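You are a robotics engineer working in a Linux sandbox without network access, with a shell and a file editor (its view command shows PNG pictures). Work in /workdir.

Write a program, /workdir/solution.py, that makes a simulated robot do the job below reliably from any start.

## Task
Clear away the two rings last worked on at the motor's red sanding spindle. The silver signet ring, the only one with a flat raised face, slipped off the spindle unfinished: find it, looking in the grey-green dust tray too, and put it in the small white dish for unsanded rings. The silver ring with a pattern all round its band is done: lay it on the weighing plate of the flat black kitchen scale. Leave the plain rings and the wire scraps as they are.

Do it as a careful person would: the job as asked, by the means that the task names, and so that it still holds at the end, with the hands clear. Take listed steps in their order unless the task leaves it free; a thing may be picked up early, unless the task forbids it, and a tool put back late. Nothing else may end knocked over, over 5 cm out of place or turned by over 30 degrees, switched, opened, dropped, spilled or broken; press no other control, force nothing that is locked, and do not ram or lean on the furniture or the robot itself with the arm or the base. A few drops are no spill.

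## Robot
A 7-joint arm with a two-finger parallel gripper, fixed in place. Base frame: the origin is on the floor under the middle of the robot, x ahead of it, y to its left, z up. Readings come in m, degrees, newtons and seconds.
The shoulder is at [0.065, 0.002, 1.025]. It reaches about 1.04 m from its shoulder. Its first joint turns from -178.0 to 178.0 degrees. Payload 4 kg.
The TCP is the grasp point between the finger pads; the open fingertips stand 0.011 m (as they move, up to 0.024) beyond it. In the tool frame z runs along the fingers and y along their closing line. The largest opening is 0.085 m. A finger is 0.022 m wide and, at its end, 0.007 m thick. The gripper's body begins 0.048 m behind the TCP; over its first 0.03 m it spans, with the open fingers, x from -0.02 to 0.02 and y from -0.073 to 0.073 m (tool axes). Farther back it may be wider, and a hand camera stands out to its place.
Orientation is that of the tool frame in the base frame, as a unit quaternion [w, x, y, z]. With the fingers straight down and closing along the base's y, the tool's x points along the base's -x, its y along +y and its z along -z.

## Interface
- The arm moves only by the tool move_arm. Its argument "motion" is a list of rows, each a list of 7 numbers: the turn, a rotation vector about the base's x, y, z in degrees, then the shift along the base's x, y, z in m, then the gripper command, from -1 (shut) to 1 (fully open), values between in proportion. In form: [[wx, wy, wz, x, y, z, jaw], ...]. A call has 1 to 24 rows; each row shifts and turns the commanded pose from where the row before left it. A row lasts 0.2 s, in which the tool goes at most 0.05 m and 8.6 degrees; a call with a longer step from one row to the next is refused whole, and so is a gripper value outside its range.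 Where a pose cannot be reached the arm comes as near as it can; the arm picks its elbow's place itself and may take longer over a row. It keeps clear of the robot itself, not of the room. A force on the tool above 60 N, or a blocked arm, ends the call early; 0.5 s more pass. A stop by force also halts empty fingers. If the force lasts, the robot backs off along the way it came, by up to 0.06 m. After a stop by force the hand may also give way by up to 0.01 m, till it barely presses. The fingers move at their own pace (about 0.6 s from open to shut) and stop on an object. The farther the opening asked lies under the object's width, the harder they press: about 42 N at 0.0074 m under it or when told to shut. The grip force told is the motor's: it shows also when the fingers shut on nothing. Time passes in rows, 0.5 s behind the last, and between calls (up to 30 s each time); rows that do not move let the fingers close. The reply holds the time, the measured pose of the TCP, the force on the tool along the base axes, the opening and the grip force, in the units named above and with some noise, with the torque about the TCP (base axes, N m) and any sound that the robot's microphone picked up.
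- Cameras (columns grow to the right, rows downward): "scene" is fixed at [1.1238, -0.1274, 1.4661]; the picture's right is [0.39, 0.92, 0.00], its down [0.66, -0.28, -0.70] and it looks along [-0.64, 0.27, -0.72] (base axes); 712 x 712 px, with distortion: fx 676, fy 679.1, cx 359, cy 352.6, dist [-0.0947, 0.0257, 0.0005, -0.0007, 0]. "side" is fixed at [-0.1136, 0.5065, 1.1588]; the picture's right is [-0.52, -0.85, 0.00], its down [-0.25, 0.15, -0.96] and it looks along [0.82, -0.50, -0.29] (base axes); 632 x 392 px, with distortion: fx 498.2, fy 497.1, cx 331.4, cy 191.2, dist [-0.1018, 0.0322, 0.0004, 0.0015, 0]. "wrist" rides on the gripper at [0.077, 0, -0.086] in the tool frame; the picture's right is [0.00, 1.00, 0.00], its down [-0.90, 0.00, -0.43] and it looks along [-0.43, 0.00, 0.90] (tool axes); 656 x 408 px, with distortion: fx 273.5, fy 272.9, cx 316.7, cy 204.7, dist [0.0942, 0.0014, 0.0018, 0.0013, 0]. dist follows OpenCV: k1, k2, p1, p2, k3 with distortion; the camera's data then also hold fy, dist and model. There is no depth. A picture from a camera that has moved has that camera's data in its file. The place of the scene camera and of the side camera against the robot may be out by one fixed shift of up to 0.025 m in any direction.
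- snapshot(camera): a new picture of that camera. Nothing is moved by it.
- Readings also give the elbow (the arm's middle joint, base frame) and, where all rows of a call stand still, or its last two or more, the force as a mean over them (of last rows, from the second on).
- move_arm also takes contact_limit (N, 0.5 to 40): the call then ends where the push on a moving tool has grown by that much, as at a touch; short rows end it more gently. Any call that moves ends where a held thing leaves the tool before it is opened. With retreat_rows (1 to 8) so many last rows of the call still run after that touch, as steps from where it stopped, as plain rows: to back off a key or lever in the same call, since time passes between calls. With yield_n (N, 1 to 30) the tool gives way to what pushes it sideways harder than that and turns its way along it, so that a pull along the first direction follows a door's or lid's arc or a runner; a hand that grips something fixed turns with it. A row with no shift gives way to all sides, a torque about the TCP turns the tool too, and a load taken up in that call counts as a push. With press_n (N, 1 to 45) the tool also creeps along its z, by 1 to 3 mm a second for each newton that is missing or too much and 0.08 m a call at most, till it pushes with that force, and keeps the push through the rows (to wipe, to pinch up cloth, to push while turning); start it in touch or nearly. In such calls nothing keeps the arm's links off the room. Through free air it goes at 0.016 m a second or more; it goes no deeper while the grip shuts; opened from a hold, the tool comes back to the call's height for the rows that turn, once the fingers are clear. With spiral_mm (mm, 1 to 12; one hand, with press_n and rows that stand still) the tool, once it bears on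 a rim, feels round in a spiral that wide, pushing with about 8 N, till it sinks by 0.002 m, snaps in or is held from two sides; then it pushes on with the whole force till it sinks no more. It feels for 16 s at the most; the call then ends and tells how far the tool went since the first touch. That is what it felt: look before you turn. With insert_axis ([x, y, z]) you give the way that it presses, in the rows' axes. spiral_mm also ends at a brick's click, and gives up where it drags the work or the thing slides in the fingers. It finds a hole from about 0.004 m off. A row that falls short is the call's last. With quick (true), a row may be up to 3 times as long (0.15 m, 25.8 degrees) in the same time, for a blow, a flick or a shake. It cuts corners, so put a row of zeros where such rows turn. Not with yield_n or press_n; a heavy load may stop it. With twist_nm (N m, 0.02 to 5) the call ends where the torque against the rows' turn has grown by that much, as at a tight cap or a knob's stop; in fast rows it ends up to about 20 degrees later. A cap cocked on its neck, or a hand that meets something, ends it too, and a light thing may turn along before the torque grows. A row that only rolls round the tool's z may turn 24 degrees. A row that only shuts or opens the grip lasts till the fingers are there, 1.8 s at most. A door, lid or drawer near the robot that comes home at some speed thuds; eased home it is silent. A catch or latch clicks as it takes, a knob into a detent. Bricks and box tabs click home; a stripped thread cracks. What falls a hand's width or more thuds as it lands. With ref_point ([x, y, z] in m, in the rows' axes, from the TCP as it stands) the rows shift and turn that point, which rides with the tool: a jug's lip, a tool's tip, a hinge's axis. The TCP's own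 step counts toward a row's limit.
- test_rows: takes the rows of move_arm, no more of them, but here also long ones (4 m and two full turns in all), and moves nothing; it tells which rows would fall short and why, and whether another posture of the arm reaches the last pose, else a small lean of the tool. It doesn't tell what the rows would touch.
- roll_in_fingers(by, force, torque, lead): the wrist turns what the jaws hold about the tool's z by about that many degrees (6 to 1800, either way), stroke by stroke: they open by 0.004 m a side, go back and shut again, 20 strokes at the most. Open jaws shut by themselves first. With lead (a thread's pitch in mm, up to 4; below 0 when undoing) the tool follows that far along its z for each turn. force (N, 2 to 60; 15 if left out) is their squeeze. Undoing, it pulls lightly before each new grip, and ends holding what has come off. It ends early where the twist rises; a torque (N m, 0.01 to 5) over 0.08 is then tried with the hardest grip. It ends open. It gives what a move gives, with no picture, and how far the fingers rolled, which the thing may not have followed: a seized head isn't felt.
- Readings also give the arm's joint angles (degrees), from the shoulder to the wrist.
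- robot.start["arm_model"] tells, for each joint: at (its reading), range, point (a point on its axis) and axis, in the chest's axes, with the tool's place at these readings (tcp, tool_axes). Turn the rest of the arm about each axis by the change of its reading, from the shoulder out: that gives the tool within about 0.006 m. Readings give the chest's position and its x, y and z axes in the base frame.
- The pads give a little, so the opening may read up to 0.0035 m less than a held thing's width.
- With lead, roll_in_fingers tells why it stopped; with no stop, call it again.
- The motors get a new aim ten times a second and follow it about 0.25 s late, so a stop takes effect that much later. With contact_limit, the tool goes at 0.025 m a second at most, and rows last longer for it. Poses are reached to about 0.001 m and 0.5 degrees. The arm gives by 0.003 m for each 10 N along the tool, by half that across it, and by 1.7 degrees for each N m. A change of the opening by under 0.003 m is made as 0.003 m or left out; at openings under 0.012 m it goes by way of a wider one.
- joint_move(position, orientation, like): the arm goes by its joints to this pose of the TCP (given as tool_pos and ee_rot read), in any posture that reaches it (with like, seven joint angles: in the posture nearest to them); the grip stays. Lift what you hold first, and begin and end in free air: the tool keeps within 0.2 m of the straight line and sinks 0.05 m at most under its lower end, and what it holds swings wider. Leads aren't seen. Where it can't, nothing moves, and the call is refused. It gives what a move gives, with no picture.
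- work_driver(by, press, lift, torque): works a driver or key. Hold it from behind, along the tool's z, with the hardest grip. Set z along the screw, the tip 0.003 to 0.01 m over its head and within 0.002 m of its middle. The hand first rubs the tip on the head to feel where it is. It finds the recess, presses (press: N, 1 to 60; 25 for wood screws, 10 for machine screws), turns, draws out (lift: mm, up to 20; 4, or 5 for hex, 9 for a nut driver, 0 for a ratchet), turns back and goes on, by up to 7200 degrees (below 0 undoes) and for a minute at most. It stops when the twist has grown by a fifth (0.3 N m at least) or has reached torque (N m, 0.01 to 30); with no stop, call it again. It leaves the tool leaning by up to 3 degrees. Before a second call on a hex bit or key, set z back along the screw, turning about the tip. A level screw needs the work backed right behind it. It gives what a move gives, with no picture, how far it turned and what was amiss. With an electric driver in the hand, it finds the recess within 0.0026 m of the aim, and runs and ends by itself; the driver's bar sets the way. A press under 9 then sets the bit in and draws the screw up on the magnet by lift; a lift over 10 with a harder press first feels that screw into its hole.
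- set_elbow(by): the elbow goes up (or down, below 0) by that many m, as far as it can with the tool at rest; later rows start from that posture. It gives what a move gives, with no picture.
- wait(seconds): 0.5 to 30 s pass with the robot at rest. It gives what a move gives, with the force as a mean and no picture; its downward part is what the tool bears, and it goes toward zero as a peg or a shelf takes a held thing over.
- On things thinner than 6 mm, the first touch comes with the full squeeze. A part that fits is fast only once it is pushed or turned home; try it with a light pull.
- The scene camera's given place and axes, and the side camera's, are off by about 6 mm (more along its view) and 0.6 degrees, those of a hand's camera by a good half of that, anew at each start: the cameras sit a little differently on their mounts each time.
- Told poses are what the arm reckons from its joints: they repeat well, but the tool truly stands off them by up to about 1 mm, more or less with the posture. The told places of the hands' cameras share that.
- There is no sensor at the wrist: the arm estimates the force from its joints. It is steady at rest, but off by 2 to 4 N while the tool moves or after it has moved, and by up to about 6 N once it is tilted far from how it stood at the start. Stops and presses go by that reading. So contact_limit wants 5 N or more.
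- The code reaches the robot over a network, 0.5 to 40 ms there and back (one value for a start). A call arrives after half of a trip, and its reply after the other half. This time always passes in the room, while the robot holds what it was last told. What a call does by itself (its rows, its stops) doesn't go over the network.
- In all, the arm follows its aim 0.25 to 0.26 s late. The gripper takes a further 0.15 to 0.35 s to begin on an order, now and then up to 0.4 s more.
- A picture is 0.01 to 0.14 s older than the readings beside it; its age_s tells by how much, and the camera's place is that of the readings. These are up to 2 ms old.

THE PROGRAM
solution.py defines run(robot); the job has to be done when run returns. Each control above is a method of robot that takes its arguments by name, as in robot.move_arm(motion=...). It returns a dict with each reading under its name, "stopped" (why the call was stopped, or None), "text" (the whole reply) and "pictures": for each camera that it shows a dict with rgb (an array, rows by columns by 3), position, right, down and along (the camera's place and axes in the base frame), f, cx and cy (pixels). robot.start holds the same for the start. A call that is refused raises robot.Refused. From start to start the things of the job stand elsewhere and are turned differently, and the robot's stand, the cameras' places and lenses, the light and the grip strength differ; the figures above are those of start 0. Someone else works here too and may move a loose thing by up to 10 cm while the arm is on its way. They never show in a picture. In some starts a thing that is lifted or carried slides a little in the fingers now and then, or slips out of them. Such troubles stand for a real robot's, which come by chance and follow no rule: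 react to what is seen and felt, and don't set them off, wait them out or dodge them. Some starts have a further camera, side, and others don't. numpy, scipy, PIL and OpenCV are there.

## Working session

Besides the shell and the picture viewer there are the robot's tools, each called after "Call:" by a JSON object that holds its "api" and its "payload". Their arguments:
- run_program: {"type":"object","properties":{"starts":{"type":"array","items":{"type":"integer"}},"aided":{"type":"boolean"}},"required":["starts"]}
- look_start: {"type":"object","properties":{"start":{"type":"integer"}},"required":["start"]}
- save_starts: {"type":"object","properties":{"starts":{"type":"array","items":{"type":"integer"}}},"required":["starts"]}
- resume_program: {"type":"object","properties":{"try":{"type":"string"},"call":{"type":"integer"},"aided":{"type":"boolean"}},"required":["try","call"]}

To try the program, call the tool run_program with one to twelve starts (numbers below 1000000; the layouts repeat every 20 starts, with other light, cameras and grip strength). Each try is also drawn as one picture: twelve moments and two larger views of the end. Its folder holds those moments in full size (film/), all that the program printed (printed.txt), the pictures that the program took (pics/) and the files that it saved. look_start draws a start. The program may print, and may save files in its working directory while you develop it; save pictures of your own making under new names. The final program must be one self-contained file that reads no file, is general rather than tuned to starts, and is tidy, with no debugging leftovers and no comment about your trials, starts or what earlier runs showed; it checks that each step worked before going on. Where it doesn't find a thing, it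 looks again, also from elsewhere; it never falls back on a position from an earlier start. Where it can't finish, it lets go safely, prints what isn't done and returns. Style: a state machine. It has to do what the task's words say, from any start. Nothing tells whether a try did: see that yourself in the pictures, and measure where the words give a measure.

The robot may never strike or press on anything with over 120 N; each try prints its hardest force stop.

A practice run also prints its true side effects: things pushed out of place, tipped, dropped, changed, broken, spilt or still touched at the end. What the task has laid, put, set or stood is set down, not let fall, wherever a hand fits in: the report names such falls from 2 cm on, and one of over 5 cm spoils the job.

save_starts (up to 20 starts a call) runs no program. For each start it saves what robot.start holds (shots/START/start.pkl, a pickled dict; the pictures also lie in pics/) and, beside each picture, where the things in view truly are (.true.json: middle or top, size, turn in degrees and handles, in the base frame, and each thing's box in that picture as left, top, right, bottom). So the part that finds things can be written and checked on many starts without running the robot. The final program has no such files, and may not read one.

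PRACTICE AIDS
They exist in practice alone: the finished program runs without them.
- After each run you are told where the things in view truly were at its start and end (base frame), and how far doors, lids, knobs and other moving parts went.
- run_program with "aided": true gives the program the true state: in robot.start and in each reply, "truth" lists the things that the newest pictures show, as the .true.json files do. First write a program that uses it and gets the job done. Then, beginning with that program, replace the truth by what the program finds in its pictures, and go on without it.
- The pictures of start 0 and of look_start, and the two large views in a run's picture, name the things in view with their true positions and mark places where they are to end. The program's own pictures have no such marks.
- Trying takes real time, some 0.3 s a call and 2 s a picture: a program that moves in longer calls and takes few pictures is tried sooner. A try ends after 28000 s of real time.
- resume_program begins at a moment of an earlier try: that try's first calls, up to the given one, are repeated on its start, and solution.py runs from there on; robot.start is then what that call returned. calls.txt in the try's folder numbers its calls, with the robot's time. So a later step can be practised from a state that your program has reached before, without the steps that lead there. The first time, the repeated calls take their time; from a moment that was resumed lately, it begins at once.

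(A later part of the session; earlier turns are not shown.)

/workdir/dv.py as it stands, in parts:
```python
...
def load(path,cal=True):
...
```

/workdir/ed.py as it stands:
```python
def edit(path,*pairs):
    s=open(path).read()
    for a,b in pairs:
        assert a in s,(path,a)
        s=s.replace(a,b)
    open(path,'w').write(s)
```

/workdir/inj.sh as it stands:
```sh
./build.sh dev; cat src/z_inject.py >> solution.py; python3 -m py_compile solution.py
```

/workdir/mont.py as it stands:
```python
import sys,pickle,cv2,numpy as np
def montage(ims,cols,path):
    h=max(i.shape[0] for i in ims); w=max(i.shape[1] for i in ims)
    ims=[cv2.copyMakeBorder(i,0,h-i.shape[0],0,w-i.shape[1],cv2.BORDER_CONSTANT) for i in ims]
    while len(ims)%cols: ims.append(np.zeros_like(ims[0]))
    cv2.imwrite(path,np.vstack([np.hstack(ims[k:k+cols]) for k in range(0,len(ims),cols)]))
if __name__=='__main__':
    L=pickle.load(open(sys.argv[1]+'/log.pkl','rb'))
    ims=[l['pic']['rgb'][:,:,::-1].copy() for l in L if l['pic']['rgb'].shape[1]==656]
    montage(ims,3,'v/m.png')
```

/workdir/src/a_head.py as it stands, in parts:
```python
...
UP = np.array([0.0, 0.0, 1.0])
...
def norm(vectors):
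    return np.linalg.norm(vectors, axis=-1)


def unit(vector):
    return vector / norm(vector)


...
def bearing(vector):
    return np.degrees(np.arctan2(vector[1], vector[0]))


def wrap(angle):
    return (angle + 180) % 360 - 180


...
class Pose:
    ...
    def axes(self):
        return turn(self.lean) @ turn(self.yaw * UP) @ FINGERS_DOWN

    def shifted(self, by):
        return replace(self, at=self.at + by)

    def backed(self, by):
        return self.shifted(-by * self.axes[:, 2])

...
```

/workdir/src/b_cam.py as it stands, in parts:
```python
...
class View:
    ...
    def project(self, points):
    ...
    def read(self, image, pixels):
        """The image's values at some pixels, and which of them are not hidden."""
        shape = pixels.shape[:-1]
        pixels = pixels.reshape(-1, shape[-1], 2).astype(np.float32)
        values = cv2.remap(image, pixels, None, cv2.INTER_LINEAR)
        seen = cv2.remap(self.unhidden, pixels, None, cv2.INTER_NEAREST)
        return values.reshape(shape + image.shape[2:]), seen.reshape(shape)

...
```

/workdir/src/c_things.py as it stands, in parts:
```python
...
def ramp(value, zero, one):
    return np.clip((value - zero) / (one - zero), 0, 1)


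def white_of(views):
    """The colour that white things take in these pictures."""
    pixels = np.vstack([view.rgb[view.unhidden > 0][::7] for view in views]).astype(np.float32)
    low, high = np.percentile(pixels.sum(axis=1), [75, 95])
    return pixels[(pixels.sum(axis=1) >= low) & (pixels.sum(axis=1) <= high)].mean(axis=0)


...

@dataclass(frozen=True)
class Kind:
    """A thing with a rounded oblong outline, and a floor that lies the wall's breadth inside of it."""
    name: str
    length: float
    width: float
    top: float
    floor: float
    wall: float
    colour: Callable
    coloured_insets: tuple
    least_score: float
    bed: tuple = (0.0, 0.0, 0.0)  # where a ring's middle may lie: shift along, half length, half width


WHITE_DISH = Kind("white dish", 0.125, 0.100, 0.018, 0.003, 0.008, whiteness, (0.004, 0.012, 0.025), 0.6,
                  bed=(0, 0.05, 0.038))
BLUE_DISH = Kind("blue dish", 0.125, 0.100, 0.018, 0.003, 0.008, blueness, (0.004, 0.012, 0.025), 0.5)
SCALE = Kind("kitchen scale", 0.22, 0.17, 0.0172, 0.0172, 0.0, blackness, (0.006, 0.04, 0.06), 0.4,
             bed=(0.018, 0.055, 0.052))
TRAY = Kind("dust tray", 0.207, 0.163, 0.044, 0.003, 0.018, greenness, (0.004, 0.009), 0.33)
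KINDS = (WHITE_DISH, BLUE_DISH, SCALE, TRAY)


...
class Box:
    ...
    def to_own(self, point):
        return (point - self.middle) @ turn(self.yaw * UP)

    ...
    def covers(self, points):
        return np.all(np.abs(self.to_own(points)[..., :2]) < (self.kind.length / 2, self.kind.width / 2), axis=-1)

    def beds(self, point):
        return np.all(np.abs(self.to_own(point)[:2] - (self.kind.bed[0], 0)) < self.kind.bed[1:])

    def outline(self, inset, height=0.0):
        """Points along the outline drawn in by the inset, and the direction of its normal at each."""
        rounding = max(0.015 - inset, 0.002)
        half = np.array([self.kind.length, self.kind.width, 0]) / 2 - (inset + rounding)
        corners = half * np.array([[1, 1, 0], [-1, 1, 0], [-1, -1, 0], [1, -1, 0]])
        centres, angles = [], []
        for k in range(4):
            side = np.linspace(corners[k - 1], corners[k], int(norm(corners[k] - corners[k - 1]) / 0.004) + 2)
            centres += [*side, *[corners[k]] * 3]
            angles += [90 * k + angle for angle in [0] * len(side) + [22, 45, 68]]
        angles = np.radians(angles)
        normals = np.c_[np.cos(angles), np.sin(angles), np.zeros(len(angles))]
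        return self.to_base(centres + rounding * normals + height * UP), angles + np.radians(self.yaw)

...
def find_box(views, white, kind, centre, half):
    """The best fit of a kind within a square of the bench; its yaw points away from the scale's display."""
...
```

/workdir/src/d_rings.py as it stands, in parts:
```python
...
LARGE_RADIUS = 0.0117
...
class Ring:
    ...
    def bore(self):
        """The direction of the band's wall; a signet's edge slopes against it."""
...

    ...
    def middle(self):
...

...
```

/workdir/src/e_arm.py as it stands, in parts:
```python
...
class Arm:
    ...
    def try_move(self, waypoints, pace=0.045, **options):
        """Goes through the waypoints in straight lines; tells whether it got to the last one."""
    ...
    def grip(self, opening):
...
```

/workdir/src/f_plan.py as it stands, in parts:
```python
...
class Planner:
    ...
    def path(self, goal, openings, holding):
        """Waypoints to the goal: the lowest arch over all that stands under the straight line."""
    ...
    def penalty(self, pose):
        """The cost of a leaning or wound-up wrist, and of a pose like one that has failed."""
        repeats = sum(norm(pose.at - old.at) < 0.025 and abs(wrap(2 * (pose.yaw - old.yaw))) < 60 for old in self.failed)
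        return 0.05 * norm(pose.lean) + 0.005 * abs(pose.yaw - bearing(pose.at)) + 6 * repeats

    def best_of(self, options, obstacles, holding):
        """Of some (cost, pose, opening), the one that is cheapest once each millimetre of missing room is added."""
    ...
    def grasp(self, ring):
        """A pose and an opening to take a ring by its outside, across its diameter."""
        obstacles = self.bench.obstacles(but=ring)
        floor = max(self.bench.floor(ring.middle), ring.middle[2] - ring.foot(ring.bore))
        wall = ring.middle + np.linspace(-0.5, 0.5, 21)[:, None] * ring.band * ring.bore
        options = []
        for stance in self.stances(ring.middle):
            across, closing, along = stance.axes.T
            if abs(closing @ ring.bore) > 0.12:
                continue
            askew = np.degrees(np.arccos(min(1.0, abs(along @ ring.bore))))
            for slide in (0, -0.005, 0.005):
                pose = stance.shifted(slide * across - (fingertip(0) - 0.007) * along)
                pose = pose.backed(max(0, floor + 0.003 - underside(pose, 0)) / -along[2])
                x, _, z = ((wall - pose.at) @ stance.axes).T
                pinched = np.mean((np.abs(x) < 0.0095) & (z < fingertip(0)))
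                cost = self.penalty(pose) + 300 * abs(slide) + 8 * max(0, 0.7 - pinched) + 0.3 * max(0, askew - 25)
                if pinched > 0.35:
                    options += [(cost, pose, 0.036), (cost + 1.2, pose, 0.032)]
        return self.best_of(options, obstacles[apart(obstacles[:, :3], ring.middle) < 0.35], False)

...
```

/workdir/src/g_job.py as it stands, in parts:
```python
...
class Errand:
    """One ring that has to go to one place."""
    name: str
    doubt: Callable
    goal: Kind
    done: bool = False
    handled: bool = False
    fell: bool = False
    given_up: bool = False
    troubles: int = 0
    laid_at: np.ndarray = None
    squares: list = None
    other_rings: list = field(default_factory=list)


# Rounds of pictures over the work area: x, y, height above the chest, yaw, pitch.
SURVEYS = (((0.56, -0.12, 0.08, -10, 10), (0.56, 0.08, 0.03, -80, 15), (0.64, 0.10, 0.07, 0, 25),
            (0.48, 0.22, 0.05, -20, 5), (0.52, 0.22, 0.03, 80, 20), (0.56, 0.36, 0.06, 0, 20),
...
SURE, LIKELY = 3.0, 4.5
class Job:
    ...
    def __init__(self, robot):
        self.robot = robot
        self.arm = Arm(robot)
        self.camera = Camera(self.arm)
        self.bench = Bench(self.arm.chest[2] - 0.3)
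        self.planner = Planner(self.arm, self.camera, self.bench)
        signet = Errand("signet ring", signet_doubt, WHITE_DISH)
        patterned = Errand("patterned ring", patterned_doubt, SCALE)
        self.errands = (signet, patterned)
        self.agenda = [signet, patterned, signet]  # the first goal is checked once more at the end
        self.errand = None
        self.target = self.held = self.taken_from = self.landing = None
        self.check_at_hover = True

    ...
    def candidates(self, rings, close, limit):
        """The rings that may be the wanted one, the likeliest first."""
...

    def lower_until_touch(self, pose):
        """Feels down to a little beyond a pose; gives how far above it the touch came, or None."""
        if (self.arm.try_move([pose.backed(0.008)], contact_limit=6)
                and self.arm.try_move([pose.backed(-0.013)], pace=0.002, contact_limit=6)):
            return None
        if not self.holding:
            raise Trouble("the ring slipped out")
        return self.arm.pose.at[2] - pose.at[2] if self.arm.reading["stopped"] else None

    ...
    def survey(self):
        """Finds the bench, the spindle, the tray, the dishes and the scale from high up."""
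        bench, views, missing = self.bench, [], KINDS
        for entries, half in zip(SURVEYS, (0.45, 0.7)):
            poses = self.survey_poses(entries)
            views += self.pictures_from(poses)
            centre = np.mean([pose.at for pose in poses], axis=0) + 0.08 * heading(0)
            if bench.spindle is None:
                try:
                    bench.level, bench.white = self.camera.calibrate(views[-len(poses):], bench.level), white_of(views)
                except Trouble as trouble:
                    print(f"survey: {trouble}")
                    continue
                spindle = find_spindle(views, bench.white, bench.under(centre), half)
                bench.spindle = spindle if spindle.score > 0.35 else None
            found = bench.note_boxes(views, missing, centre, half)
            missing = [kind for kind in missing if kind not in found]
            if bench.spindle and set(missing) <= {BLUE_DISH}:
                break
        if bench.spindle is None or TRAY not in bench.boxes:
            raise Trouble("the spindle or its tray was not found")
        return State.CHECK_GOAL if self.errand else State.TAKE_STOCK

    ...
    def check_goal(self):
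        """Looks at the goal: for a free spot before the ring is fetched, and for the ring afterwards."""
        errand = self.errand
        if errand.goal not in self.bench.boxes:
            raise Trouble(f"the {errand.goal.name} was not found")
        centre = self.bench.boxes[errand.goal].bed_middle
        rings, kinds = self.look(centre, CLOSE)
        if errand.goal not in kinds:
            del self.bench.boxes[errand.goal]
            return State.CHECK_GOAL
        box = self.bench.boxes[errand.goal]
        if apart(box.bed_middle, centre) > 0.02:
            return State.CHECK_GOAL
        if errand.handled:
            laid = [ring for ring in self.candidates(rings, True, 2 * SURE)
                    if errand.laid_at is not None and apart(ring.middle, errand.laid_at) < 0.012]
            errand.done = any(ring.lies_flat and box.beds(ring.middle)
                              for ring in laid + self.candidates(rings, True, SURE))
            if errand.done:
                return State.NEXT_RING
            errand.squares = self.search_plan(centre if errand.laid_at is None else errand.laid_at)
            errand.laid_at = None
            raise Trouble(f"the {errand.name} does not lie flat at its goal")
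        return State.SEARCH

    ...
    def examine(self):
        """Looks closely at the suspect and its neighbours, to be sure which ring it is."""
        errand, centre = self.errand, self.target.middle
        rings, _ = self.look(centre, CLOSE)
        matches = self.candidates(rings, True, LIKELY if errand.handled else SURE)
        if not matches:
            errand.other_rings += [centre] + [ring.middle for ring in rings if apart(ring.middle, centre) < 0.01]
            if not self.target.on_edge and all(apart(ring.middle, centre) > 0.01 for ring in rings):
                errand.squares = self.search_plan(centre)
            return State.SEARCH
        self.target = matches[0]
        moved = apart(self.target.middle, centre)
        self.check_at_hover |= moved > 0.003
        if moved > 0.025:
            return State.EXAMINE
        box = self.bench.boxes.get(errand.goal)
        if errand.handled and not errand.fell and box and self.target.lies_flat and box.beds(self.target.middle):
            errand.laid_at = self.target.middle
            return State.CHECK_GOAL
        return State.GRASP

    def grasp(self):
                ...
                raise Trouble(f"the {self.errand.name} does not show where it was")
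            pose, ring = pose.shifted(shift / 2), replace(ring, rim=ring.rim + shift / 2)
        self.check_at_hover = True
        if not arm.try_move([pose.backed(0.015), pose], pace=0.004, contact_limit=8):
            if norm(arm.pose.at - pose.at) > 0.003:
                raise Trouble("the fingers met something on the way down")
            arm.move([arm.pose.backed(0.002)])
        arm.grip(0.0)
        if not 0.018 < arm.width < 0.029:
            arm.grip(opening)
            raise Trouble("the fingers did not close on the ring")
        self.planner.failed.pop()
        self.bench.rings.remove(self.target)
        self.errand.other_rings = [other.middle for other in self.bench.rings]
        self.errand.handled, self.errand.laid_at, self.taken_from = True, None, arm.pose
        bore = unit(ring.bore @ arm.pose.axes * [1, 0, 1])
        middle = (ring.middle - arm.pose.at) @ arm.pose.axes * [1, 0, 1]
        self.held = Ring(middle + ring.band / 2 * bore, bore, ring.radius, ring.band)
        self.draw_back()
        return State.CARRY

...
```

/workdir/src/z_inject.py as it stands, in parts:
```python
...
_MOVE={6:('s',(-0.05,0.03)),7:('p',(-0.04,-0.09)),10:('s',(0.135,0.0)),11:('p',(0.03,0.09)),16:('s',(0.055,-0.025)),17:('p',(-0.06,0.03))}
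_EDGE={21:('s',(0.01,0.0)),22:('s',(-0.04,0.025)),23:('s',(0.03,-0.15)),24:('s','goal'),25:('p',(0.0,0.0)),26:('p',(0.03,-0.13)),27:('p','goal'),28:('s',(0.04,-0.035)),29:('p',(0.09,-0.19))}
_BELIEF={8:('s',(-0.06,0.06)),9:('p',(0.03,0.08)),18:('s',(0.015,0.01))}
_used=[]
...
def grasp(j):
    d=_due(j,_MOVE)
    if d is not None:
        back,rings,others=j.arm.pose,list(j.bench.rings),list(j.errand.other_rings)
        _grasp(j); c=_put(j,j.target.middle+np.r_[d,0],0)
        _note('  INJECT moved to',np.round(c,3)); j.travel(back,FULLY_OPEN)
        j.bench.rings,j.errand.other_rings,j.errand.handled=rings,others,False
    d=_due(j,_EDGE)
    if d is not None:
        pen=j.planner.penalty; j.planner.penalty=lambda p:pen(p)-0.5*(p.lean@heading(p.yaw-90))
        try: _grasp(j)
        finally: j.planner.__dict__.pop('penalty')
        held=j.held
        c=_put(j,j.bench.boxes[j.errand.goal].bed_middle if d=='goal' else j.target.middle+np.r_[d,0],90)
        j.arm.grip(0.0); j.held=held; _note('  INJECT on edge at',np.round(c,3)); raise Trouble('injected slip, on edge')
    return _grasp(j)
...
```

```bash
cd /workdir && python3 - <<'E'
from ed import edit
edit('src/f_plan.py',
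('''        repeats = sum(norm(pose.at - old.at) < 0.025 and abs(wrap(2 * (pose.yaw - old.yaw))) < 60 for old in self.failed)
        return 0.05 * norm(pose.lean) + 0.005 * abs(pose.yaw - bearing(pose.at)) + 6 * repeats
''','''        repeats = sum(norm(pose.at - old.at) < 0.025 and abs(wrap(2 * (pose.yaw - old.yaw))) < 60
                      and norm(pose.lean - old.lean) < 35 for old in self.failed)
        return 0.05 * norm(pose.lean) + 0.005 * abs(pose.yaw - bearing(pose.at)) + 15 * repeats
'''),
('''to take a ring by its outside, across its diameter."""''','''to take a ring across its diameter or, if it stands hemmed in, by its two ends."""'''),
('''            if abs(closing @ ring.bore) > 0.12:
                continue
''','''            by_ends = abs(closing @ ring.bore) > 0.99
            if abs(closing @ ring.bore) > 0.12 and not by_ends:
                continue
'''),
('''                    options += [(cost, pose, 0.036), (cost + 1.2, pose, 0.032)]
''','''                    options += [(cost + 4, pose, 0.026)] if by_ends else [(cost, pose, 0.036), (cost + 1.2, pose, 0.032)]
'''))
edit('src/g_job.py',
('''    goal: Kind
    done''','''    goal: Kind
    must_lie_flat: bool
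    done'''),
('''    other_rings: list = field(default_factory=list)
''','''    other_rings: list = field(default_factory=list)

    def is_met_by(self, ring, box):
        return box.beds(ring.middle) and (ring.lies_flat or not self.must_lie_flat)
'''),
('signet_doubt, WHITE_DISH)','signet_doubt, WHITE_DISH, must_lie_flat=False)'),
('patterned_doubt, SCALE)','patterned_doubt, SCALE, must_lie_flat=True)'),
('''            errand.done = any(ring.lies_flat and box.beds(ring.middle)
                              for ring in laid + self.candidates(rings, True, SURE))
''','''            errand.done = any(errand.is_met_by(ring, box) for ring in laid + self.candidates(rings, True, SURE))
'''),
('does not lie flat at its goal','does not lie at its goal as it should'),
('box and self.target.lies_flat and box.beds(self.target.middle):','box and errand.is_met_by(self.target, box):'),
('''[pose.backed(0.008)], contact_limit=6)
                and self.arm.try_move([pose.backed(-0.013)], pace''','''[pose.shifted(0.008 * UP)], contact_limit=6)
                and self.arm.try_move([pose.shifted(-0.013 * UP)], pace'''),
('''        if not 0.018 < arm.width < 0.029:
''','''        bore = ring.bore @ arm.pose.axes
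        by_ends = abs(bore[1]) > 0.5
        if abs(arm.width - (ring.band if by_ends else 2 * LARGE_RADIUS)) > 0.0055:
'''),
('''        bore = unit(ring.bore @ arm.pose.axes * [1, 0, 1])
''','''        bore = unit(bore * ([0, 1, 0] if by_ends else [1, 0, 1]))
'''))
edit('src/z_inject.py',
("29:('p',(0.09,-0.19))}","29:('p',(0.09,-0.19)),30:('s',(0.058,0.0)),31:('p',(0.0,0.0)),32:('s',(0.0,-0.04))}"),
("        j.arm.grip(0.0); j.held=held;","""        if _SC>=30:
            pen=j.planner.penalty; tg=[]
            j.planner.penalty=lambda p:pen(p)+(100*(abs(p.axes[:,1]@j.target.bore)<0.5) if j.held is None and j.target.on_edge and len(_used)==1 else _used.append(1) or 0 if j.held is not None else 0)
        j.arm.grip(0.0); j.held=held;"""))
E
bash inj.sh
cat > res.py <<'E'
import sys,glob,re
for p in sorted(glob.glob('runs/%s*'%sys.argv[1])):
    print(p[5:], open(p+'/printed.txt').read().replace('\n',' | ')[:600])
E
```

```text
1476 solution.py
```

Call:
{"api": "run_program", "payload": {"starts": [124009,123006,130003,131014,132018,129019], "aided": true}}

```text
start 124009: the program ran to its end; ended at 271 s after 139 calls; force stops 0; side effects: none; picture: runs/020_start124009/film.png
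truly, at the start (base frame, m): large polished silver signet ring middle [0.489, 0.42, 0.77], turned -90.0 degrees; casting dish middle [0.713, 0.096, 0.769], turned -105.0 degrees; large patterned polished silver ring middle [0.393, 0.303, 0.767], turned -44.0 degrees; kitchen scale pan top [0.458, -0.061, 0.778], turned -94.0 degrees; paint brush middle [0.415, 0.105, 0.768], turned 6.0 degrees; kitchen scale middle [0.44, -0.06, 0.769], turned -94.0 degrees; kitchen scale tare button middle [0.35, -0.109, 0.779], slid to -0.0 (shut 0.0, open 0.002); mid-size wide plain cast silver ring middle [0.432, 0.237, 0.765], turned -90.0 degrees; mid-size wide plain polished silver ring middle [0.406, 0.247, 0.766], turned 147.0 degrees; mid-size wide plain polished silver ring middle [0.405, 0.259, 0.772], turned -167.0 degrees; large wide plain cast silver ring middle [0.69, 0.069, 0.769], turned -92.0 degrees; dish for sanded rings middle [0.665, -0.065, 0.769], turned -95.0 degrees; small narrow plain cast silver ring middle [0.453, 0.296, 0.765], turned -90.0 degrees; small narrow plain cast silver ring middle [0.705, 0.132, 0.768], turned 134.0 degrees; red polishing mop middle [0.585, 0.294, 0.769], turned -90.0 degrees; upper newspaper sheet middle [0.49, 0.368, 0.761], its own corners [[0.294, 0.535, 0.761], [0.302, 0.191, 0.765], [0.687, 0.2, 0.764], [0.678, 0.545, 0.766]], 100% lying open
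truly, at the end (base frame, m): large polished silver signet ring middle [0.714, 0.083, 0.77], turned -108.0 degrees; casting dish middle [0.713, 0.096, 0.769], turned -105.0 degrees; large patterned polished silver ring middle [0.457, -0.063, 0.785], turned -45.0 degrees; kitchen scale pan top [0.458, -0.061, 0.778], turned -94.0 degrees; mid-size wide plain cast silver ring middle [0.432, 0.237, 0.765], turned -90.0 degrees; mid-size wide plain polished silver ring middle [0.405, 0.259, 0.772], turned -167.0 degrees; mid-size wide plain polished silver ring middle [0.406, 0.247, 0.766], turned 147.0 degrees; small narrow plain cast silver ring middle [0.453, 0.296, 0.765], turned -90.0 degrees; brown wire scrap middle [0.493, 0.309, 0.762], turned -90.0 degrees; paint brush middle [0.415, 0.105, 0.768], turned 6.0 degrees; red polishing mop middle [0.585, 0.294, 0.769], turned -90.0 degrees; sanding spindle middle [0.411, 0.468, 0.845], turned to 0.0 degrees (shut 0.0, open 360.0); upper newspaper sheet middle [0.49, 0.368, 0.761], its own corners [[0.294, 0.535, 0.761], [0.302, 0.191, 0.765], [0.687, 0.2, 0.764], [0.678, 0.545, 0.766]], 100% lying open; lower newspaper sheet middle [0.492, 0.39, 0.76], its own corners [[0.295, 0.541, 0.76], [0.32, 0.212, 0.76], [0.689, 0.239, 0.761], [0.664, 0.568, 0.761]], 100% lying open; dust tray middle [0.478, 0.429, 0.783], turned -87.0 degrees; brown wire scrap middle [0.395, 0.407, 0.765], turned -90.0 degrees
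truly, parts that move: kitchen scale tare button slides from 0 (shut) to 2 (open) mm: -0 at the start, -0 to -0 on the way, -0 at the end; sanding spindle turns from 0 (shut) to 360 (open) degrees: 0 at the start, 0 to 0 on the way, 0 at the end
grasp: injected slip, on edge
done: the signet ring to the white dish
done: the patterned ring to the kitchen scale

start 123006: the program ran to its end; ended at 322 s after 170 calls; force stops 0; side effects: none; picture: runs/020_start123006/film.png
truly, at the start (base frame, m): large polished silver signet ring middle [0.489, 0.37, 0.77], turned -90.0 degrees; casting dish middle [0.722, 0.068, 0.769], turned -83.0 degrees; large patterned polished silver ring middle [0.394, 0.255, 0.767], turned 7.0 degrees; kitchen scale pan top [0.458, -0.111, 0.778], turned -94.0 degrees; paint brush middle [0.415, 0.055, 0.768], turned 6.0 degrees; kitchen scale middle [0.44, -0.11, 0.769], turned -94.0 degrees; kitchen scale tare button middle [0.35, -0.159, 0.779], slid to -0.0 (shut 0.0, open 0.002); mid-size wide plain cast silver ring middle [0.432, 0.187, 0.765], turned -90.0 degrees; mid-size wide plain polished silver ring middle [0.406, 0.196, 0.766], turned 147.0 degrees; mid-size wide plain polished silver ring middle [0.405, 0.209, 0.772], turned -167.0 degrees; small narrow plain cast silver ring middle [0.453, 0.246, 0.765], turned -90.0 degrees; brown wire scrap middle [0.493, 0.259, 0.762], turned -90.0 degrees; dish for sanded rings middle [0.665, -0.115, 0.769], turned -95.0 degrees; large wide plain cast silver ring middle [0.711, 0.034, 0.769], turned -70.0 degrees; red polishing mop middle [0.585, 0.244, 0.769], turned -90.0 degrees; small narrow plain cast silver ring middle [0.702, 0.099, 0.768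], turned 156.0 degrees
truly, at the end (base frame, m): large polished silver signet ring middle [0.716, 0.058, 0.776], turned 24.0 degrees; casting dish middle [0.723, 0.068, 0.769], turned -83.0 degrees; large patterned polished silver ring middle [0.458, -0.112, 0.785], turned -60.0 degrees; kitchen scale pan top [0.458, -0.111, 0.778], turned -94.0 degrees; sanding spindle middle [0.411, 0.418, 0.845], turned to 0.0 degrees (shut 0.0, open 360.0); mid-size wide plain polished silver ring middle [0.408, 0.209, 0.772], turned -166.0 degrees; small narrow plain cast silver ring middle [0.455, 0.246, 0.765], turned -90.0 degrees; mid-size wide plain cast silver ring middle [0.435, 0.186, 0.765], turned -90.0 degrees; mid-size wide plain polished silver ring middle [0.409, 0.196, 0.766], turned 147.0 degrees; red polishing mop middle [0.593, 0.243, 0.769], turned -91.0 degrees; upper newspaper sheet middle [0.491, 0.318, 0.761], its own corners [[0.293, 0.484, 0.761], [0.305, 0.139, 0.765], [0.69, 0.152, 0.764], [0.677, 0.497, 0.766]], 100% lying open; lower newspaper sheet middle [0.493, 0.34, 0.76], its own corners [[0.294, 0.489, 0.76], [0.322, 0.16, 0.76], [0.691, 0.192, 0.761], [0.663, 0.52, 0.761]], 100% lying open; dust tray middle [0.479, 0.38, 0.783], turned -87.0 degrees; brown wire scrap middle [0.396, 0.356, 0.765], turned -89.0 degrees; paint brush middle [0.415, 0.055, 0.768], turned 6.0 degrees; small narrow plain cast silver ring middle [0.353, 0.341, 0.764], turned -90.0 degrees
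truly, parts that move: kitchen scale tare button slides from 0 (shut) to 2 (open) mm: -0 at the start, -0 to -0 on the way, -0 at the end; sanding spindle turns from 0 (shut) to 360 (open) degrees: 0 at the start, 0 to 0 on the way, 0 at the end
grasp: injected slip, on edge
grasp: the fingers met something on the way down
done: the signet ring to the white dish
done: the patterned ring to the kitchen scale

start 130003: the program ran to its end; ended at 300 s after 155 calls; force stops 0; side effects: none; picture: runs/020_start130003/film.png
truly, at the start (base frame, m): large polished silver signet ring middle [0.539, 0.37, 0.77], turned -90.0 degrees; casting dish middle [0.754, 0.053, 0.769], turned -154.0 degrees; large patterned polished silver ring middle [0.439, 0.252, 0.767], turned 54.0 degrees; kitchen scale pan top [0.508, -0.111, 0.778], turned -94.0 degrees; kitchen scale tare button middle [0.4, -0.159, 0.779], slid to -0.0 (shut 0.0, open 0.002); kitchen scale middle [0.49, -0.11, 0.769], turned -94.0 degrees; paint brush middle [0.465, 0.055, 0.768], turned 6.0 degrees; dish for sanded rings middle [0.715, -0.115, 0.769], turned -95.0 degrees
truly, at the end (base frame, m): large polished silver signet ring middle [0.763, 0.048, 0.77], turned -23.0 degrees; casting dish middle [0.754, 0.053, 0.769], turned -153.0 degrees; large patterned polished silver ring middle [0.506, -0.112, 0.785], turned -21.0 degrees; kitchen scale pan top [0.508, -0.111, 0.778], turned -94.0 degrees; mid-size wide plain polished silver ring middle [0.455, 0.209, 0.772], turned -167.0 degrees; sanding spindle middle [0.461, 0.418, 0.845], turned to 0.0 degrees (shut 0.0, open 360.0); mid-size wide plain polished silver ring middle [0.456, 0.197, 0.766], turned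 146.0 degrees; mid-size wide plain cast silver ring middle [0.482, 0.187, 0.765], turned -90.0 degrees; small narrow plain cast silver ring middle [0.503, 0.246, 0.765], turned -90.0 degrees; brown wire scrap middle [0.543, 0.259, 0.762], turned -90.0 degrees; upper newspaper sheet middle [0.54, 0.318, 0.761], its own corners [[0.343, 0.486, 0.761], [0.352, 0.141, 0.765], [0.737, 0.15, 0.763], [0.727, 0.494, 0.778]], 100% lying open; brown wire scrap middle [0.444, 0.355, 0.765], turned -89.0 degrees; lower newspaper sheet middle [0.542, 0.34, 0.76], its own corners [[0.345, 0.491, 0.76], [0.369, 0.162, 0.76], [0.738, 0.189, 0.761], [0.714, 0.518, 0.761]], 100% lying open; small narrow plain cast silver ring middle [0.402, 0.342, 0.764], turned -90.0 degrees; red polishing mop middle [0.635, 0.244, 0.769], turned -90.0 degrees; dust tray middle [0.527, 0.38, 0.783], turned -87.0 degrees
truly, parts that move: kitchen scale tare button slides from 0 (shut) to 2 (open) mm: -0 at the start, -0 to -0 on the way, -0 at the end; sanding spindle turns from 0 (shut) to 360 (open) degrees: 0 at the start, 0 to 0 on the way, 0 at the end
grasp: injected slip, on edge
done: the signet ring to the white dish
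done: the patterned ring to the kitchen scale

start 131014: the program ran to its end; ended at 354 s after 185 calls; force stops 0; side effects: none; picture: runs/020_start131014/film.png
truly, at the start (base frame, m): large polished silver signet ring middle [0.589, 0.42, 0.77], turned -90.0 degrees; casting dish middle [0.801, 0.106, 0.769], turned 105.0 degrees; large patterned polished silver ring middle [0.52, 0.3, 0.767], turned -90.0 degrees; kitchen scale pan top [0.558, -0.061, 0.778], turned -94.0 degrees; paint brush middle [0.515, 0.105, 0.768], turned 6.0 degrees; mid-size wide plain polished silver ring middle [0.505, 0.259, 0.772], turned -167.0 degrees; mid-size wide plain polished silver ring middle [0.506, 0.247, 0.766], turned 147.0 degrees; mid-size wide plain cast silver ring middle [0.532, 0.237, 0.765], turned -90.0 degrees; kitchen scale middle [0.54, -0.06, 0.769], turned -94.0 degrees; kitchen scale tare button middle [0.45, -0.109, 0.779], slid to -0.0 (shut 0.0, open 0.002); small narrow plain cast silver ring middle [0.553, 0.296, 0.765], turned -90.0 degrees; small narrow plain cast silver ring middle [0.452, 0.392, 0.764], turned -90.0 degrees; sanding spindle middle [0.511, 0.468, 0.845], turned to 0.0 degrees (shut 0.0, open 360.0); upper newspaper sheet middle [0.59, 0.368, 0.761], its own corners [[0.394, 0.535, 0.761], [0.402, 0.191, 0.765], [0.787, 0.2, 0.764], [0.778, 0.545, 0.766]], 100% lying open; red polishing mop middle [0.685, 0.294, 0.769], turned -90.0 degrees; lower newspaper sheet middle [0.592, 0.39, 0.76], its own corners [[0.395, 0.541, 0.76], [0.42, 0.212, 0.76], [0.789, 0.239, 0.761], [0.764, 0.568, 0.761]], 100% lying open
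truly, at the end (base frame, m): large polished silver signet ring middle [0.79, 0.1, 0.77], turned -98.0 degrees; casting dish middle [0.801, 0.106, 0.769], turned 105.0 degrees; large patterned polished silver ring middle [0.556, -0.063, 0.785], turned -141.0 degrees; kitchen scale pan top [0.558, -0.061, 0.778], turned -94.0 degrees; mid-size wide plain polished silver ring middle [0.505, 0.259, 0.772], turned -167.0 degrees; mid-size wide plain polished silver ring middle [0.506, 0.247, 0.766], turned 147.0 degrees; mid-size wide plain cast silver ring middle [0.532, 0.237, 0.765], turned -90.0 degrees; small narrow plain cast silver ring middle [0.553, 0.296, 0.765], turned -90.0 degrees; paint brush middle [0.515, 0.105, 0.768], turned 6.0 degrees; sanding spindle middle [0.511, 0.468, 0.845], turned to 0.0 degrees (shut 0.0, open 360.0); brown wire scrap middle [0.593, 0.309, 0.762], turned -90.0 degrees; small narrow plain cast silver ring middle [0.452, 0.392, 0.764], turned -90.0 degrees; brown wire scrap middle [0.495, 0.407, 0.765], turned -90.0 degrees; upper newspaper sheet middle [0.59, 0.368, 0.761], its own corners [[0.394, 0.535, 0.761], [0.402, 0.191, 0.765], [0.787, 0.2, 0.764], [0.778, 0.545, 0.766]], 100% lying open; lower newspaper sheet middle [0.592, 0.39, 0.76], its own corners [[0.395, 0.541, 0.76], [0.42, 0.212, 0.76], [0.788, 0.239, 0.761], [0.764, 0.568, 0.761]], 100% lying open; red polishing mop middle [0.685, 0.294, 0.769], turned -90.0 degrees
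truly, parts that move: kitchen scale tare button slides from 0 (shut) to 2 (open) mm: -0 at the start, -0 to -0 on the way, -0 at the end; sanding spindle turns from 0 (shut) to 360 (open) degrees: 0 at the start, 0 to 0 on the way, 0 at the end; lock bolt slides from 0 (shut) to 14 (open) mm: -0 at the start, -0 to -0 on the way, -0 at the end; table drawer slides from 0 (shut) to 330 (open) mm: 92 at the start, 92 to 92 on the way, 92 at the end
grasp: injected slip, on edge
check_goal: the patterned ring does not lie at its goal as it should
done: the signet ring to the white dish
done: the patterned ring to the kitchen scale

start 132018: the program ran to its end; ended at 301 s after 155 calls; force stops 0; side effects: none; picture: runs/020_start132018/film.png
truly, at the start (base frame, m): large polished silver signet ring middle [0.589, 0.42, 0.77], turned -90.0 degrees; casting dish middle [0.788, 0.086, 0.769], turned -174.0 degrees; large patterned polished silver ring middle [0.52, 0.3, 0.767], turned -90.0 degrees; kitchen scale pan top [0.558, -0.061, 0.778], turned -94.0 degrees; mid-size wide plain polished silver ring middle [0.505, 0.259, 0.772], turned -167.0 degrees; mid-size wide plain polished silver ring middle [0.506, 0.247, 0.766], turned 147.0 degrees; mid-size wide plain cast silver ring middle [0.532, 0.237, 0.765], turned -90.0 degrees; small narrow plain cast silver ring middle [0.553, 0.296, 0.765], turned -90.0 degrees; sanding spindle middle [0.511, 0.468, 0.845], turned to 0.0 degrees (shut 0.0, open 360.0); brown wire scrap middle [0.593, 0.309, 0.762], turned -90.0 degrees; small narrow plain cast silver ring middle [0.452, 0.392, 0.764], turned -90.0 degrees; paint brush middle [0.515, 0.105, 0.768], turned 6.0 degrees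; brown wire scrap middle [0.495, 0.407, 0.765], turned -90.0 degrees; upper newspaper sheet middle [0.59, 0.368, 0.761], its own corners [[0.394, 0.535, 0.761], [0.402, 0.191, 0.765], [0.787, 0.2, 0.764], [0.778, 0.545, 0.766]], 100% lying open; lower newspaper sheet middle [0.592, 0.39, 0.76], its own corners [[0.395, 0.541, 0.76], [0.42, 0.212, 0.76], [0.789, 0.239, 0.761], [0.764, 0.568, 0.761]], 100% lying open; dust tray middle [0.579, 0.429, 0.783], turned -87.0 degrees
truly, at the end (base frame, m): large polished silver signet ring middle [0.788, 0.08, 0.77], turned -171.0 degrees; casting dish middle [0.789, 0.086, 0.769], turned -174.0 degrees; large patterned polished silver ring middle [0.556, -0.062, 0.785], turned -44.0 degrees; kitchen scale pan top [0.558, -0.061, 0.778], turned -94.0 degrees; mid-size wide plain polished silver ring middle [0.505, 0.259, 0.772], turned -167.0 degrees; mid-size wide plain polished silver ring middle [0.506, 0.246, 0.766], turned 147.0 degrees; mid-size wide plain cast silver ring middle [0.532, 0.236, 0.765], turned -90.0 degrees; small narrow plain cast silver ring middle [0.553, 0.296, 0.765], turned -90.0 degrees; paint brush middle [0.515, 0.105, 0.768], turned 6.0 degrees; sanding spindle middle [0.511, 0.468, 0.845], turned to 0.0 degrees (shut 0.0, open 360.0); brown wire scrap middle [0.593, 0.309, 0.762], turned -90.0 degrees; small narrow plain cast silver ring middle [0.452, 0.392, 0.764], turned -90.0 degrees; upper newspaper sheet middle [0.59, 0.368, 0.761], its own corners [[0.394, 0.535, 0.761], [0.402, 0.191, 0.765], [0.787, 0.2, 0.764], [0.778, 0.545, 0.766]], 100% lying open; brown wire scrap middle [0.495, 0.415, 0.765], turned -89.0 degrees; lower newspaper sheet middle [0.592, 0.39, 0.76], its own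 corners [[0.395, 0.541, 0.76], [0.42, 0.212, 0.76], [0.788, 0.239, 0.761], [0.764, 0.568, 0.761]], 100% lying open; red polishing mop middle [0.685, 0.294, 0.769], turned -90.0 degrees
truly, parts that move: sanding spindle turns from 0 (shut) to 360 (open) degrees: 0 at the start, 0 to 0 on the way, 0 at the end; kitchen scale tare button slides from 0 (shut) to 2 (open) mm: -0 at the start, -0 to -0 on the way, -0 at the end
grasp: injected slip, on edge
done: the signet ring to the white dish
done: the patterned ring to the kitchen scale

start 129019: the program ran to its end; ended at 313 s after 160 calls; force stops 0; side effects: none; picture: runs/020_start129019/film.png
truly, at the start (base frame, m): large polished silver signet ring middle [0.539, 0.32, 0.77], turned -90.0 degrees; casting dish middle [0.704, 0.022, 0.769], turned -2.0 degrees; large patterned polished silver ring middle [0.435, 0.212, 0.767], turned 121.0 degrees; kitchen scale pan top [0.508, -0.161, 0.778], turned -94.0 degrees; sanding spindle middle [0.461, 0.368, 0.845], turned to 0.0 degrees (shut 0.0, open 360.0); small narrow plain cast silver ring middle [0.402, 0.292, 0.764], turned -90.0 degrees; wire scrap middle [0.45, 0.348, 0.765], turned -90.0 degrees; wire scrap middle [0.505, 0.378, 0.765], turned -90.0 degrees; dust tray middle [0.529, 0.329, 0.783], turned -87.0 degrees; mid-size wide plain polished silver ring middle [0.455, 0.159, 0.772], turned -167.0 degrees; motor switch middle [0.349, 0.549, 0.768], turned to 0.0 degrees (shut 0.0, open 50.0); mid-size wide plain polished silver ring middle [0.456, 0.146, 0.766], turned 147.0 degrees; small narrow plain cast silver ring middle [0.503, 0.196, 0.765], turned -90.0 degrees; lower newspaper sheet middle [0.542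, 0.29, 0.76], its own corners [[0.345, 0.441, 0.76], [0.37, 0.112, 0.76], [0.738, 0.139, 0.761], [0.714, 0.468, 0.761]], 100% lying open; upper newspaper sheet middle [0.54, 0.268, 0.761], its own corners [[0.343, 0.435, 0.761], [0.352, 0.091, 0.765], [0.737, 0.1, 0.764], [0.728, 0.445, 0.766]], 100% lying open; lock bolt middle [0.277, 0.496, 0.721], slid to -0.0 (shut 0.0, open 0.014)
truly, at the end (base frame, m): large polished silver signet ring middle [0.705, 0.035, 0.77], turned 157.0 degrees; casting dish middle [0.704, 0.022, 0.769], turned -2.0 degrees; large patterned polished silver ring middle [0.506, -0.161, 0.785], turned -94.0 degrees; kitchen scale pan top [0.508, -0.161, 0.778], turned -94.0 degrees; sanding spindle middle [0.461, 0.368, 0.845], turned to 0.0 degrees (shut 0.0, open 360.0); mid-size wide plain polished silver ring middle [0.455, 0.159, 0.772], turned -167.0 degrees; small narrow plain cast silver ring middle [0.503, 0.196, 0.765], turned -90.0 degrees; mid-size wide plain polished silver ring middle [0.456, 0.146, 0.766], turned 147.0 degrees; brown wire scrap middle [0.543, 0.209, 0.762], turned -90.0 degrees; mid-size wide plain cast silver ring middle [0.482, 0.137, 0.765], turned -90.0 degrees; upper newspaper sheet middle [0.54, 0.268, 0.761], its own corners [[0.343, 0.435, 0.761], [0.352, 0.091, 0.765], [0.737, 0.1, 0.764], [0.728, 0.445, 0.766]], 100% lying open; dust tray middle [0.528, 0.329, 0.783], turned -87.0 degrees; lower newspaper sheet middle [0.542, 0.29, 0.76], its own corners [[0.345, 0.441, 0.76], [0.37, 0.112, 0.76], [0.738, 0.139, 0.761], [0.714, 0.468, 0.761]], 100% lying open; small narrow plain cast silver ring middle [0.402, 0.292, 0.764], turned -90.0 degrees; wire scrap middle [0.45, 0.348, 0.765], turned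 -90.0 degrees; red polishing mop middle [0.635, 0.194, 0.769], turned -90.0 degrees
truly, parts that move: sanding spindle turns from 0 (shut) to 360 (open) degrees: 0 at the start, 0 to 0 on the way, 0 at the end; motor switch turns from 0 (shut) to 50 (open) degrees: 0 at the start, 0 to 0 on the way, 0 at the end; lock bolt slides from 0 (shut) to 14 (open) mm: -0 at the start, -0 to -0 on the way, -0 at the end; kitchen scale tare button slides from 0 (shut) to 2 (open) mm: -0 at the start, -0 to -0 on the way, -0 at the end; table drawer slides from 0 (shut) to 330 (open) mm: 92 at the start, 92 to 92 on the way, 92 at the end
grasp: injected slip, on edge
done: the signet ring to the white dish
done: the patterned ring to the kitchen scale
```

```bash
cd /workdir && awk '/INJECT/{f=1} f' runs/020_start123006/notes.txt | grep -v "box " | cut -c1-170 | awk '/patterned ring/{exit} {print}' | sed -n 12,50p; python3 - <<'E'
import pickle
L=pickle.load(open('runs/020_start123006/log.pkl','rb'))
last=None
for i,l in enumerate(L):
    m=[(t.get('centre'),t.get('size'),t.get('foot_top_z')) for t in l['truth'] if 'mop' in t['name']]
    if m and m!=last: print(i,l['tag'],m); last=m
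E
```

```text
     sc0.99 [0.5845 0.2441 0.7693] r11.93 b16.2 t0 p15 flat sd9.4 pd4.4
     sc0.71 [0.5415 0.2583 0.7729] r11.20 b12.0 t90 p26 EDGE sd2.0 pd5.9
== GRASP signet ring t 162.4 cpu 43 pic 32
  plan [0.5543 0.251  0.7903] yaw -30 pitch -40 0.036 gap 11.7
  move True {'contact_limit': 8} [0.5764, 0.2388, 0.8215] None w 0.0363 [-1.6, -1.4, -1.1] 
  move False {'pace': 0.004, 'contact_limit': 8} [0.5553, 0.2522, 0.7971] stopped in row 12: the force on the tool changed by as much as was asked; the commanded pose now
== RECOVER signet ring t 174.5 cpu 43 pic 32
== SEARCH signet ring t 175.8 cpu 43 pic 32
== EXAMINE signet ring t 175.8 cpu 43 pic 32
  rings at [0.542 0.258 0.773] 0.07 4 level 0.7612
     sc0.99 [0.5849 0.2436 0.7693] r11.89 b16.4 t1 p13 flat sd9.3 pd4.6
     sc0.64 [0.541  0.258  0.7729] r11.20 b12.0 t90 p26 EDGE sd2.0 pd6.0
== GRASP signet ring t 190.0 cpu 47 pic 36
  plan [0.5338 0.2452 0.7903] yaw 60 pitch 40 0.026 gap 6.9
  move True {'contact_limit': 8} [0.5207, 0.2229, 0.8207] None w 0.026 [0.9, -2.0, -1.1] 
  move True {'pace': 0.004, 'contact_limit': 8} [0.5343, 0.2447, 0.7902] None w 0.026 [-1.7, -1.2, 0.3] 
  move True {} [0.5343, 0.2447, 0.7903] None w 0.014 [-1.7, -1.2, 0.4] 
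  move True {'pace': 0.015} [0.5183, 0.2166, 0.8287] None w 0.014 [-0.8, -1.2, -1.4] 
== CARRY signet ring t 206.0 cpu 47 pic 36
  plan [0.7345 0.0679 0.7983] yaw 25 pitch 0 0.034 gap 7.3
  move True {'pace': 0.03} [0.7347, 0.069, 0.8287] None w 0.014 [-0.6, -2.8, -1.1] 
== SET_DOWN signet ring t 209.0 cpu 47 pic 37
  move True {'contact_limit': 6} [0.7337, 0.0675, 0.8063] None w 0.014 [-1.4, -2.2, -0.7] 
  move False {'pace': 0.002, 'contact_limit': 6} [0.7346, 0.0676, 0.8004] stopped in row 7: the force on the tool changed by as much as was asked; the commanded pose now 
  early 0.002130821713349884
== CHECK_GOAL signet ring t 215.2 cpu 47 pic 37
  rings at [0.723 0.068 0.764] 0.07 4 level 0.7612
     sc0.84 [0.711  0.0344 0.7691] r11.20 b9.9 t1 p8 flat sd7.5 pd5.1
     sc0.76 [0.7022 0.0992 0.7683] r10.27 b8.3 t1 p6 flat sd11.5 pd10.5
     sc0.66 [0.7154 0.0588 0.7759] r11.20 b12.0 t90 p25 EDGE sd2.0 pd6.0
== NEXT_RING signet ring t 228.5 cpu 53 pic 41
1 SURVEY0 [([0.585, 0.244, 0.769], [0.061, 0.061, 0.016], [0.761, 0.777])]
36 CARRY36 [([0.593, 0.243, 0.769], [0.061, 0.061, 0.016], [0.761, 0.777])]
```

```bash
cd /workdir && python3 - <<'E'
from ed import edit
edit('src/c_things.py',
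('''half length, half width
''','''half length, half width
    rounding: float = 0.015
'''),
('''KINDS = (WHITE_DISH, BLUE_DISH, SCALE, TRAY)
''','''MOP = Kind("polishing mop", 0.061, 0.061, 0.016, 0.016, 0.0, darkredness, (0.004, 0.012), 0.45, rounding=0.03)
KINDS = (WHITE_DISH, BLUE_DISH, SCALE, TRAY, MOP)
'''),
('''@dataclass(frozen=True)
class Kind''','''def darkredness(light, red, blue):
    return ramp(light, 0.5, 0.35) * ramp(red + blue, 0.15, 0.35)


@dataclass(frozen=True)
class Kind'''),
('''        return np.all(np.abs(self.to_own(points)[..., :2]) < (self.kind.length / 2, self.kind.width / 2), axis=-1)
''','''        straight = np.array([self.kind.length, self.kind.width]) / 2 - self.kind.rounding
        return norm(np.maximum(np.abs(self.to_own(points)[..., :2]) - straight, 0)) < self.kind.rounding
'''),
('''        rounding = max(0.015 - inset, 0.002)
''','''        rounding = max(self.kind.rounding - inset, 0.002)
'''),
('''            centres += [*side, *[corners[k]] * 3]
            angles += [90 * k + angle for angle in [0] * len(side) + [22, 45, 68]]
''','''            bend = np.linspace(0, 90, max(5, round(rounding / 0.003)))[1:-1]
            centres += [*side, *[corners[k]] * len(bend)]
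            angles += [90 * k + angle for angle in [0] * len(side) + list(bend)]
'''))
E
cat > t_mop.py <<'E'
from dv import *
from S import *
import re
for run in sorted(glob.glob('runs/01[1239]_*')+glob.glob('runs/020*')):
    if not os.path.exists(run+'/log.pkl'): continue
    cam,V,level,T=load(run); vs=V[:7]; w=white_of(vs); t0=time.time()
    sc=find_box(vs,w,SCALE,np.array([0.6,0.17,level]),0.45); t0=time.time()
    b=find_box(vs,w,MOP,np.array([0.6,0.17,level]),0.45); dt=time.time()-t0
    # best false: hide the true mop
    for v in vs:
        p=v.project(b.outline(-0.01,0.016)[0]); cv2.fillConvexPoly(v.unhidden,cv2.convexHull(p.astype(np.int32)),0)
    f=find_box(vs,w,MOP,np.array([0.6,0.17,level]),0.45)
    print(run[5:],'%.2f'%b.score,np.round(1e3*(b.middle-sc.bed_middle)[:2]),'false %.2f'%f.score,np.round(f.middle[:2],2),'%.1fs'%dt,flush=True)
E
timeout 570 python3 t_mop.py
```

```text
011_start10809 0.81 [129. 355.] false 0.01 [0.37 0.55] 1.6s
011_start3100 0.81 [129. 356.] false 0.01 [0.47 0.56] 1.5s
011_start4211 0.83 [129. 355.] false 0.01 [0.48 0.45] 1.6s
011_start5312 0.78 [129. 355.] false 0.00 [0.38 0.45] 1.6s
011_start6414 0.83 [129. 355.] false 0.01 [0.47 0.56] 1.6s
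011_start7516 0.82 [129. 354.] false 0.01 [0.46 0.55] 1.5s
011_start8605 0.81 [129. 354.] false 0.01 [0.41 0.41] 1.5s
011_start9707 0.81 [128. 355.] false 0.01 [0.41 0.41] 1.5s
012_start1098 0.84 [129. 357.] false 0.01 [0.47 0.56] 1.5s
012_start1119 0.77 [128. 355.] false 0.00 [0.41 0.41] 1.5s
012_start221 0.79 [125. 356.] false 0.01 [0.27 0.46] 1.5s
012_start344 0.79 [127. 355.] false 0.00 [0.41 0.48] 1.6s
012_start588 0.81 [125. 356.] false 0.01 [0.41 0.48] 1.5s
012_start610 0.82 [125. 355.] false 0.01 [0.47 0.4 ] 1.5s
012_start733 0.80 [129. 355.] false 0.01 [0.38 0.46] 1.5s
012_start855 0.80 [125. 355.] false 0.01 [0.38 0.55] 1.5s
012_start977 0.82 [126. 354.] false 0.01 [0.38 0.44] 1.5s
013_start466 0.76 [128. 355.] false 0.00 [0.36 0.46] 1.6s
019_start121001 0.74 [129. 355.] false 0.00 [0.37 0.45] 1.5s
019_start122004 0.81 [126. 355.] false 0.01 [0.42 0.46] 1.5s
019_start123006 0.79 [129. 356.] false 0.01 [0.38 0.45] 1.6s
019_start124009 0.78 [128. 356.] false 0.00 [0.39 0.49] 1.6s
019_start125011 0.79 [129. 355.] false 0.01 [0.48 0.46] 1.6s
019_start126012 0.78 [125. 355.] false 0.01 [0.36 0.46] 1.6s
019_start127015 0.81 [129. 355.] false 0.01 [0.38 0.5 ] 1.6s
019_start128017 0.80 [125. 358.] false 0.00 [0.38 0.44] 1.5s
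020_start123006 0.79 [129. 357.] false 0.01 [0.38 0.45] 1.6s
020_start124009 0.78 [126. 357.] false 0.01 [0.37 0.55] 1.6s
020_start129019 0.75 [130. 354.] false 0.01 [0.41 0.41] 1.6s
020_start130003 0.84 [129. 356.] false 0.01 [0.43 0.5 ] 1.5s
020_start131014 0.82 [129. 356.] false 0.01 [0.47 0.56] 1.5s
020_start132018 0.80 [129. 356.] false 0.01 [0.47 0.56] 1.5s
```

```bash
cd /workdir && python3 - <<'E'
from ed import edit
edit('src/g_job.py',('set(missing) <= {BLUE_DISH}','set(missing) <= {BLUE_DISH, MOP}'),
('the tray, the dishes and the scale from high up','the tray, the dishes, the scale and the mop from high up'))
E
bash inj.sh
```

```text
1484 solution.py
```

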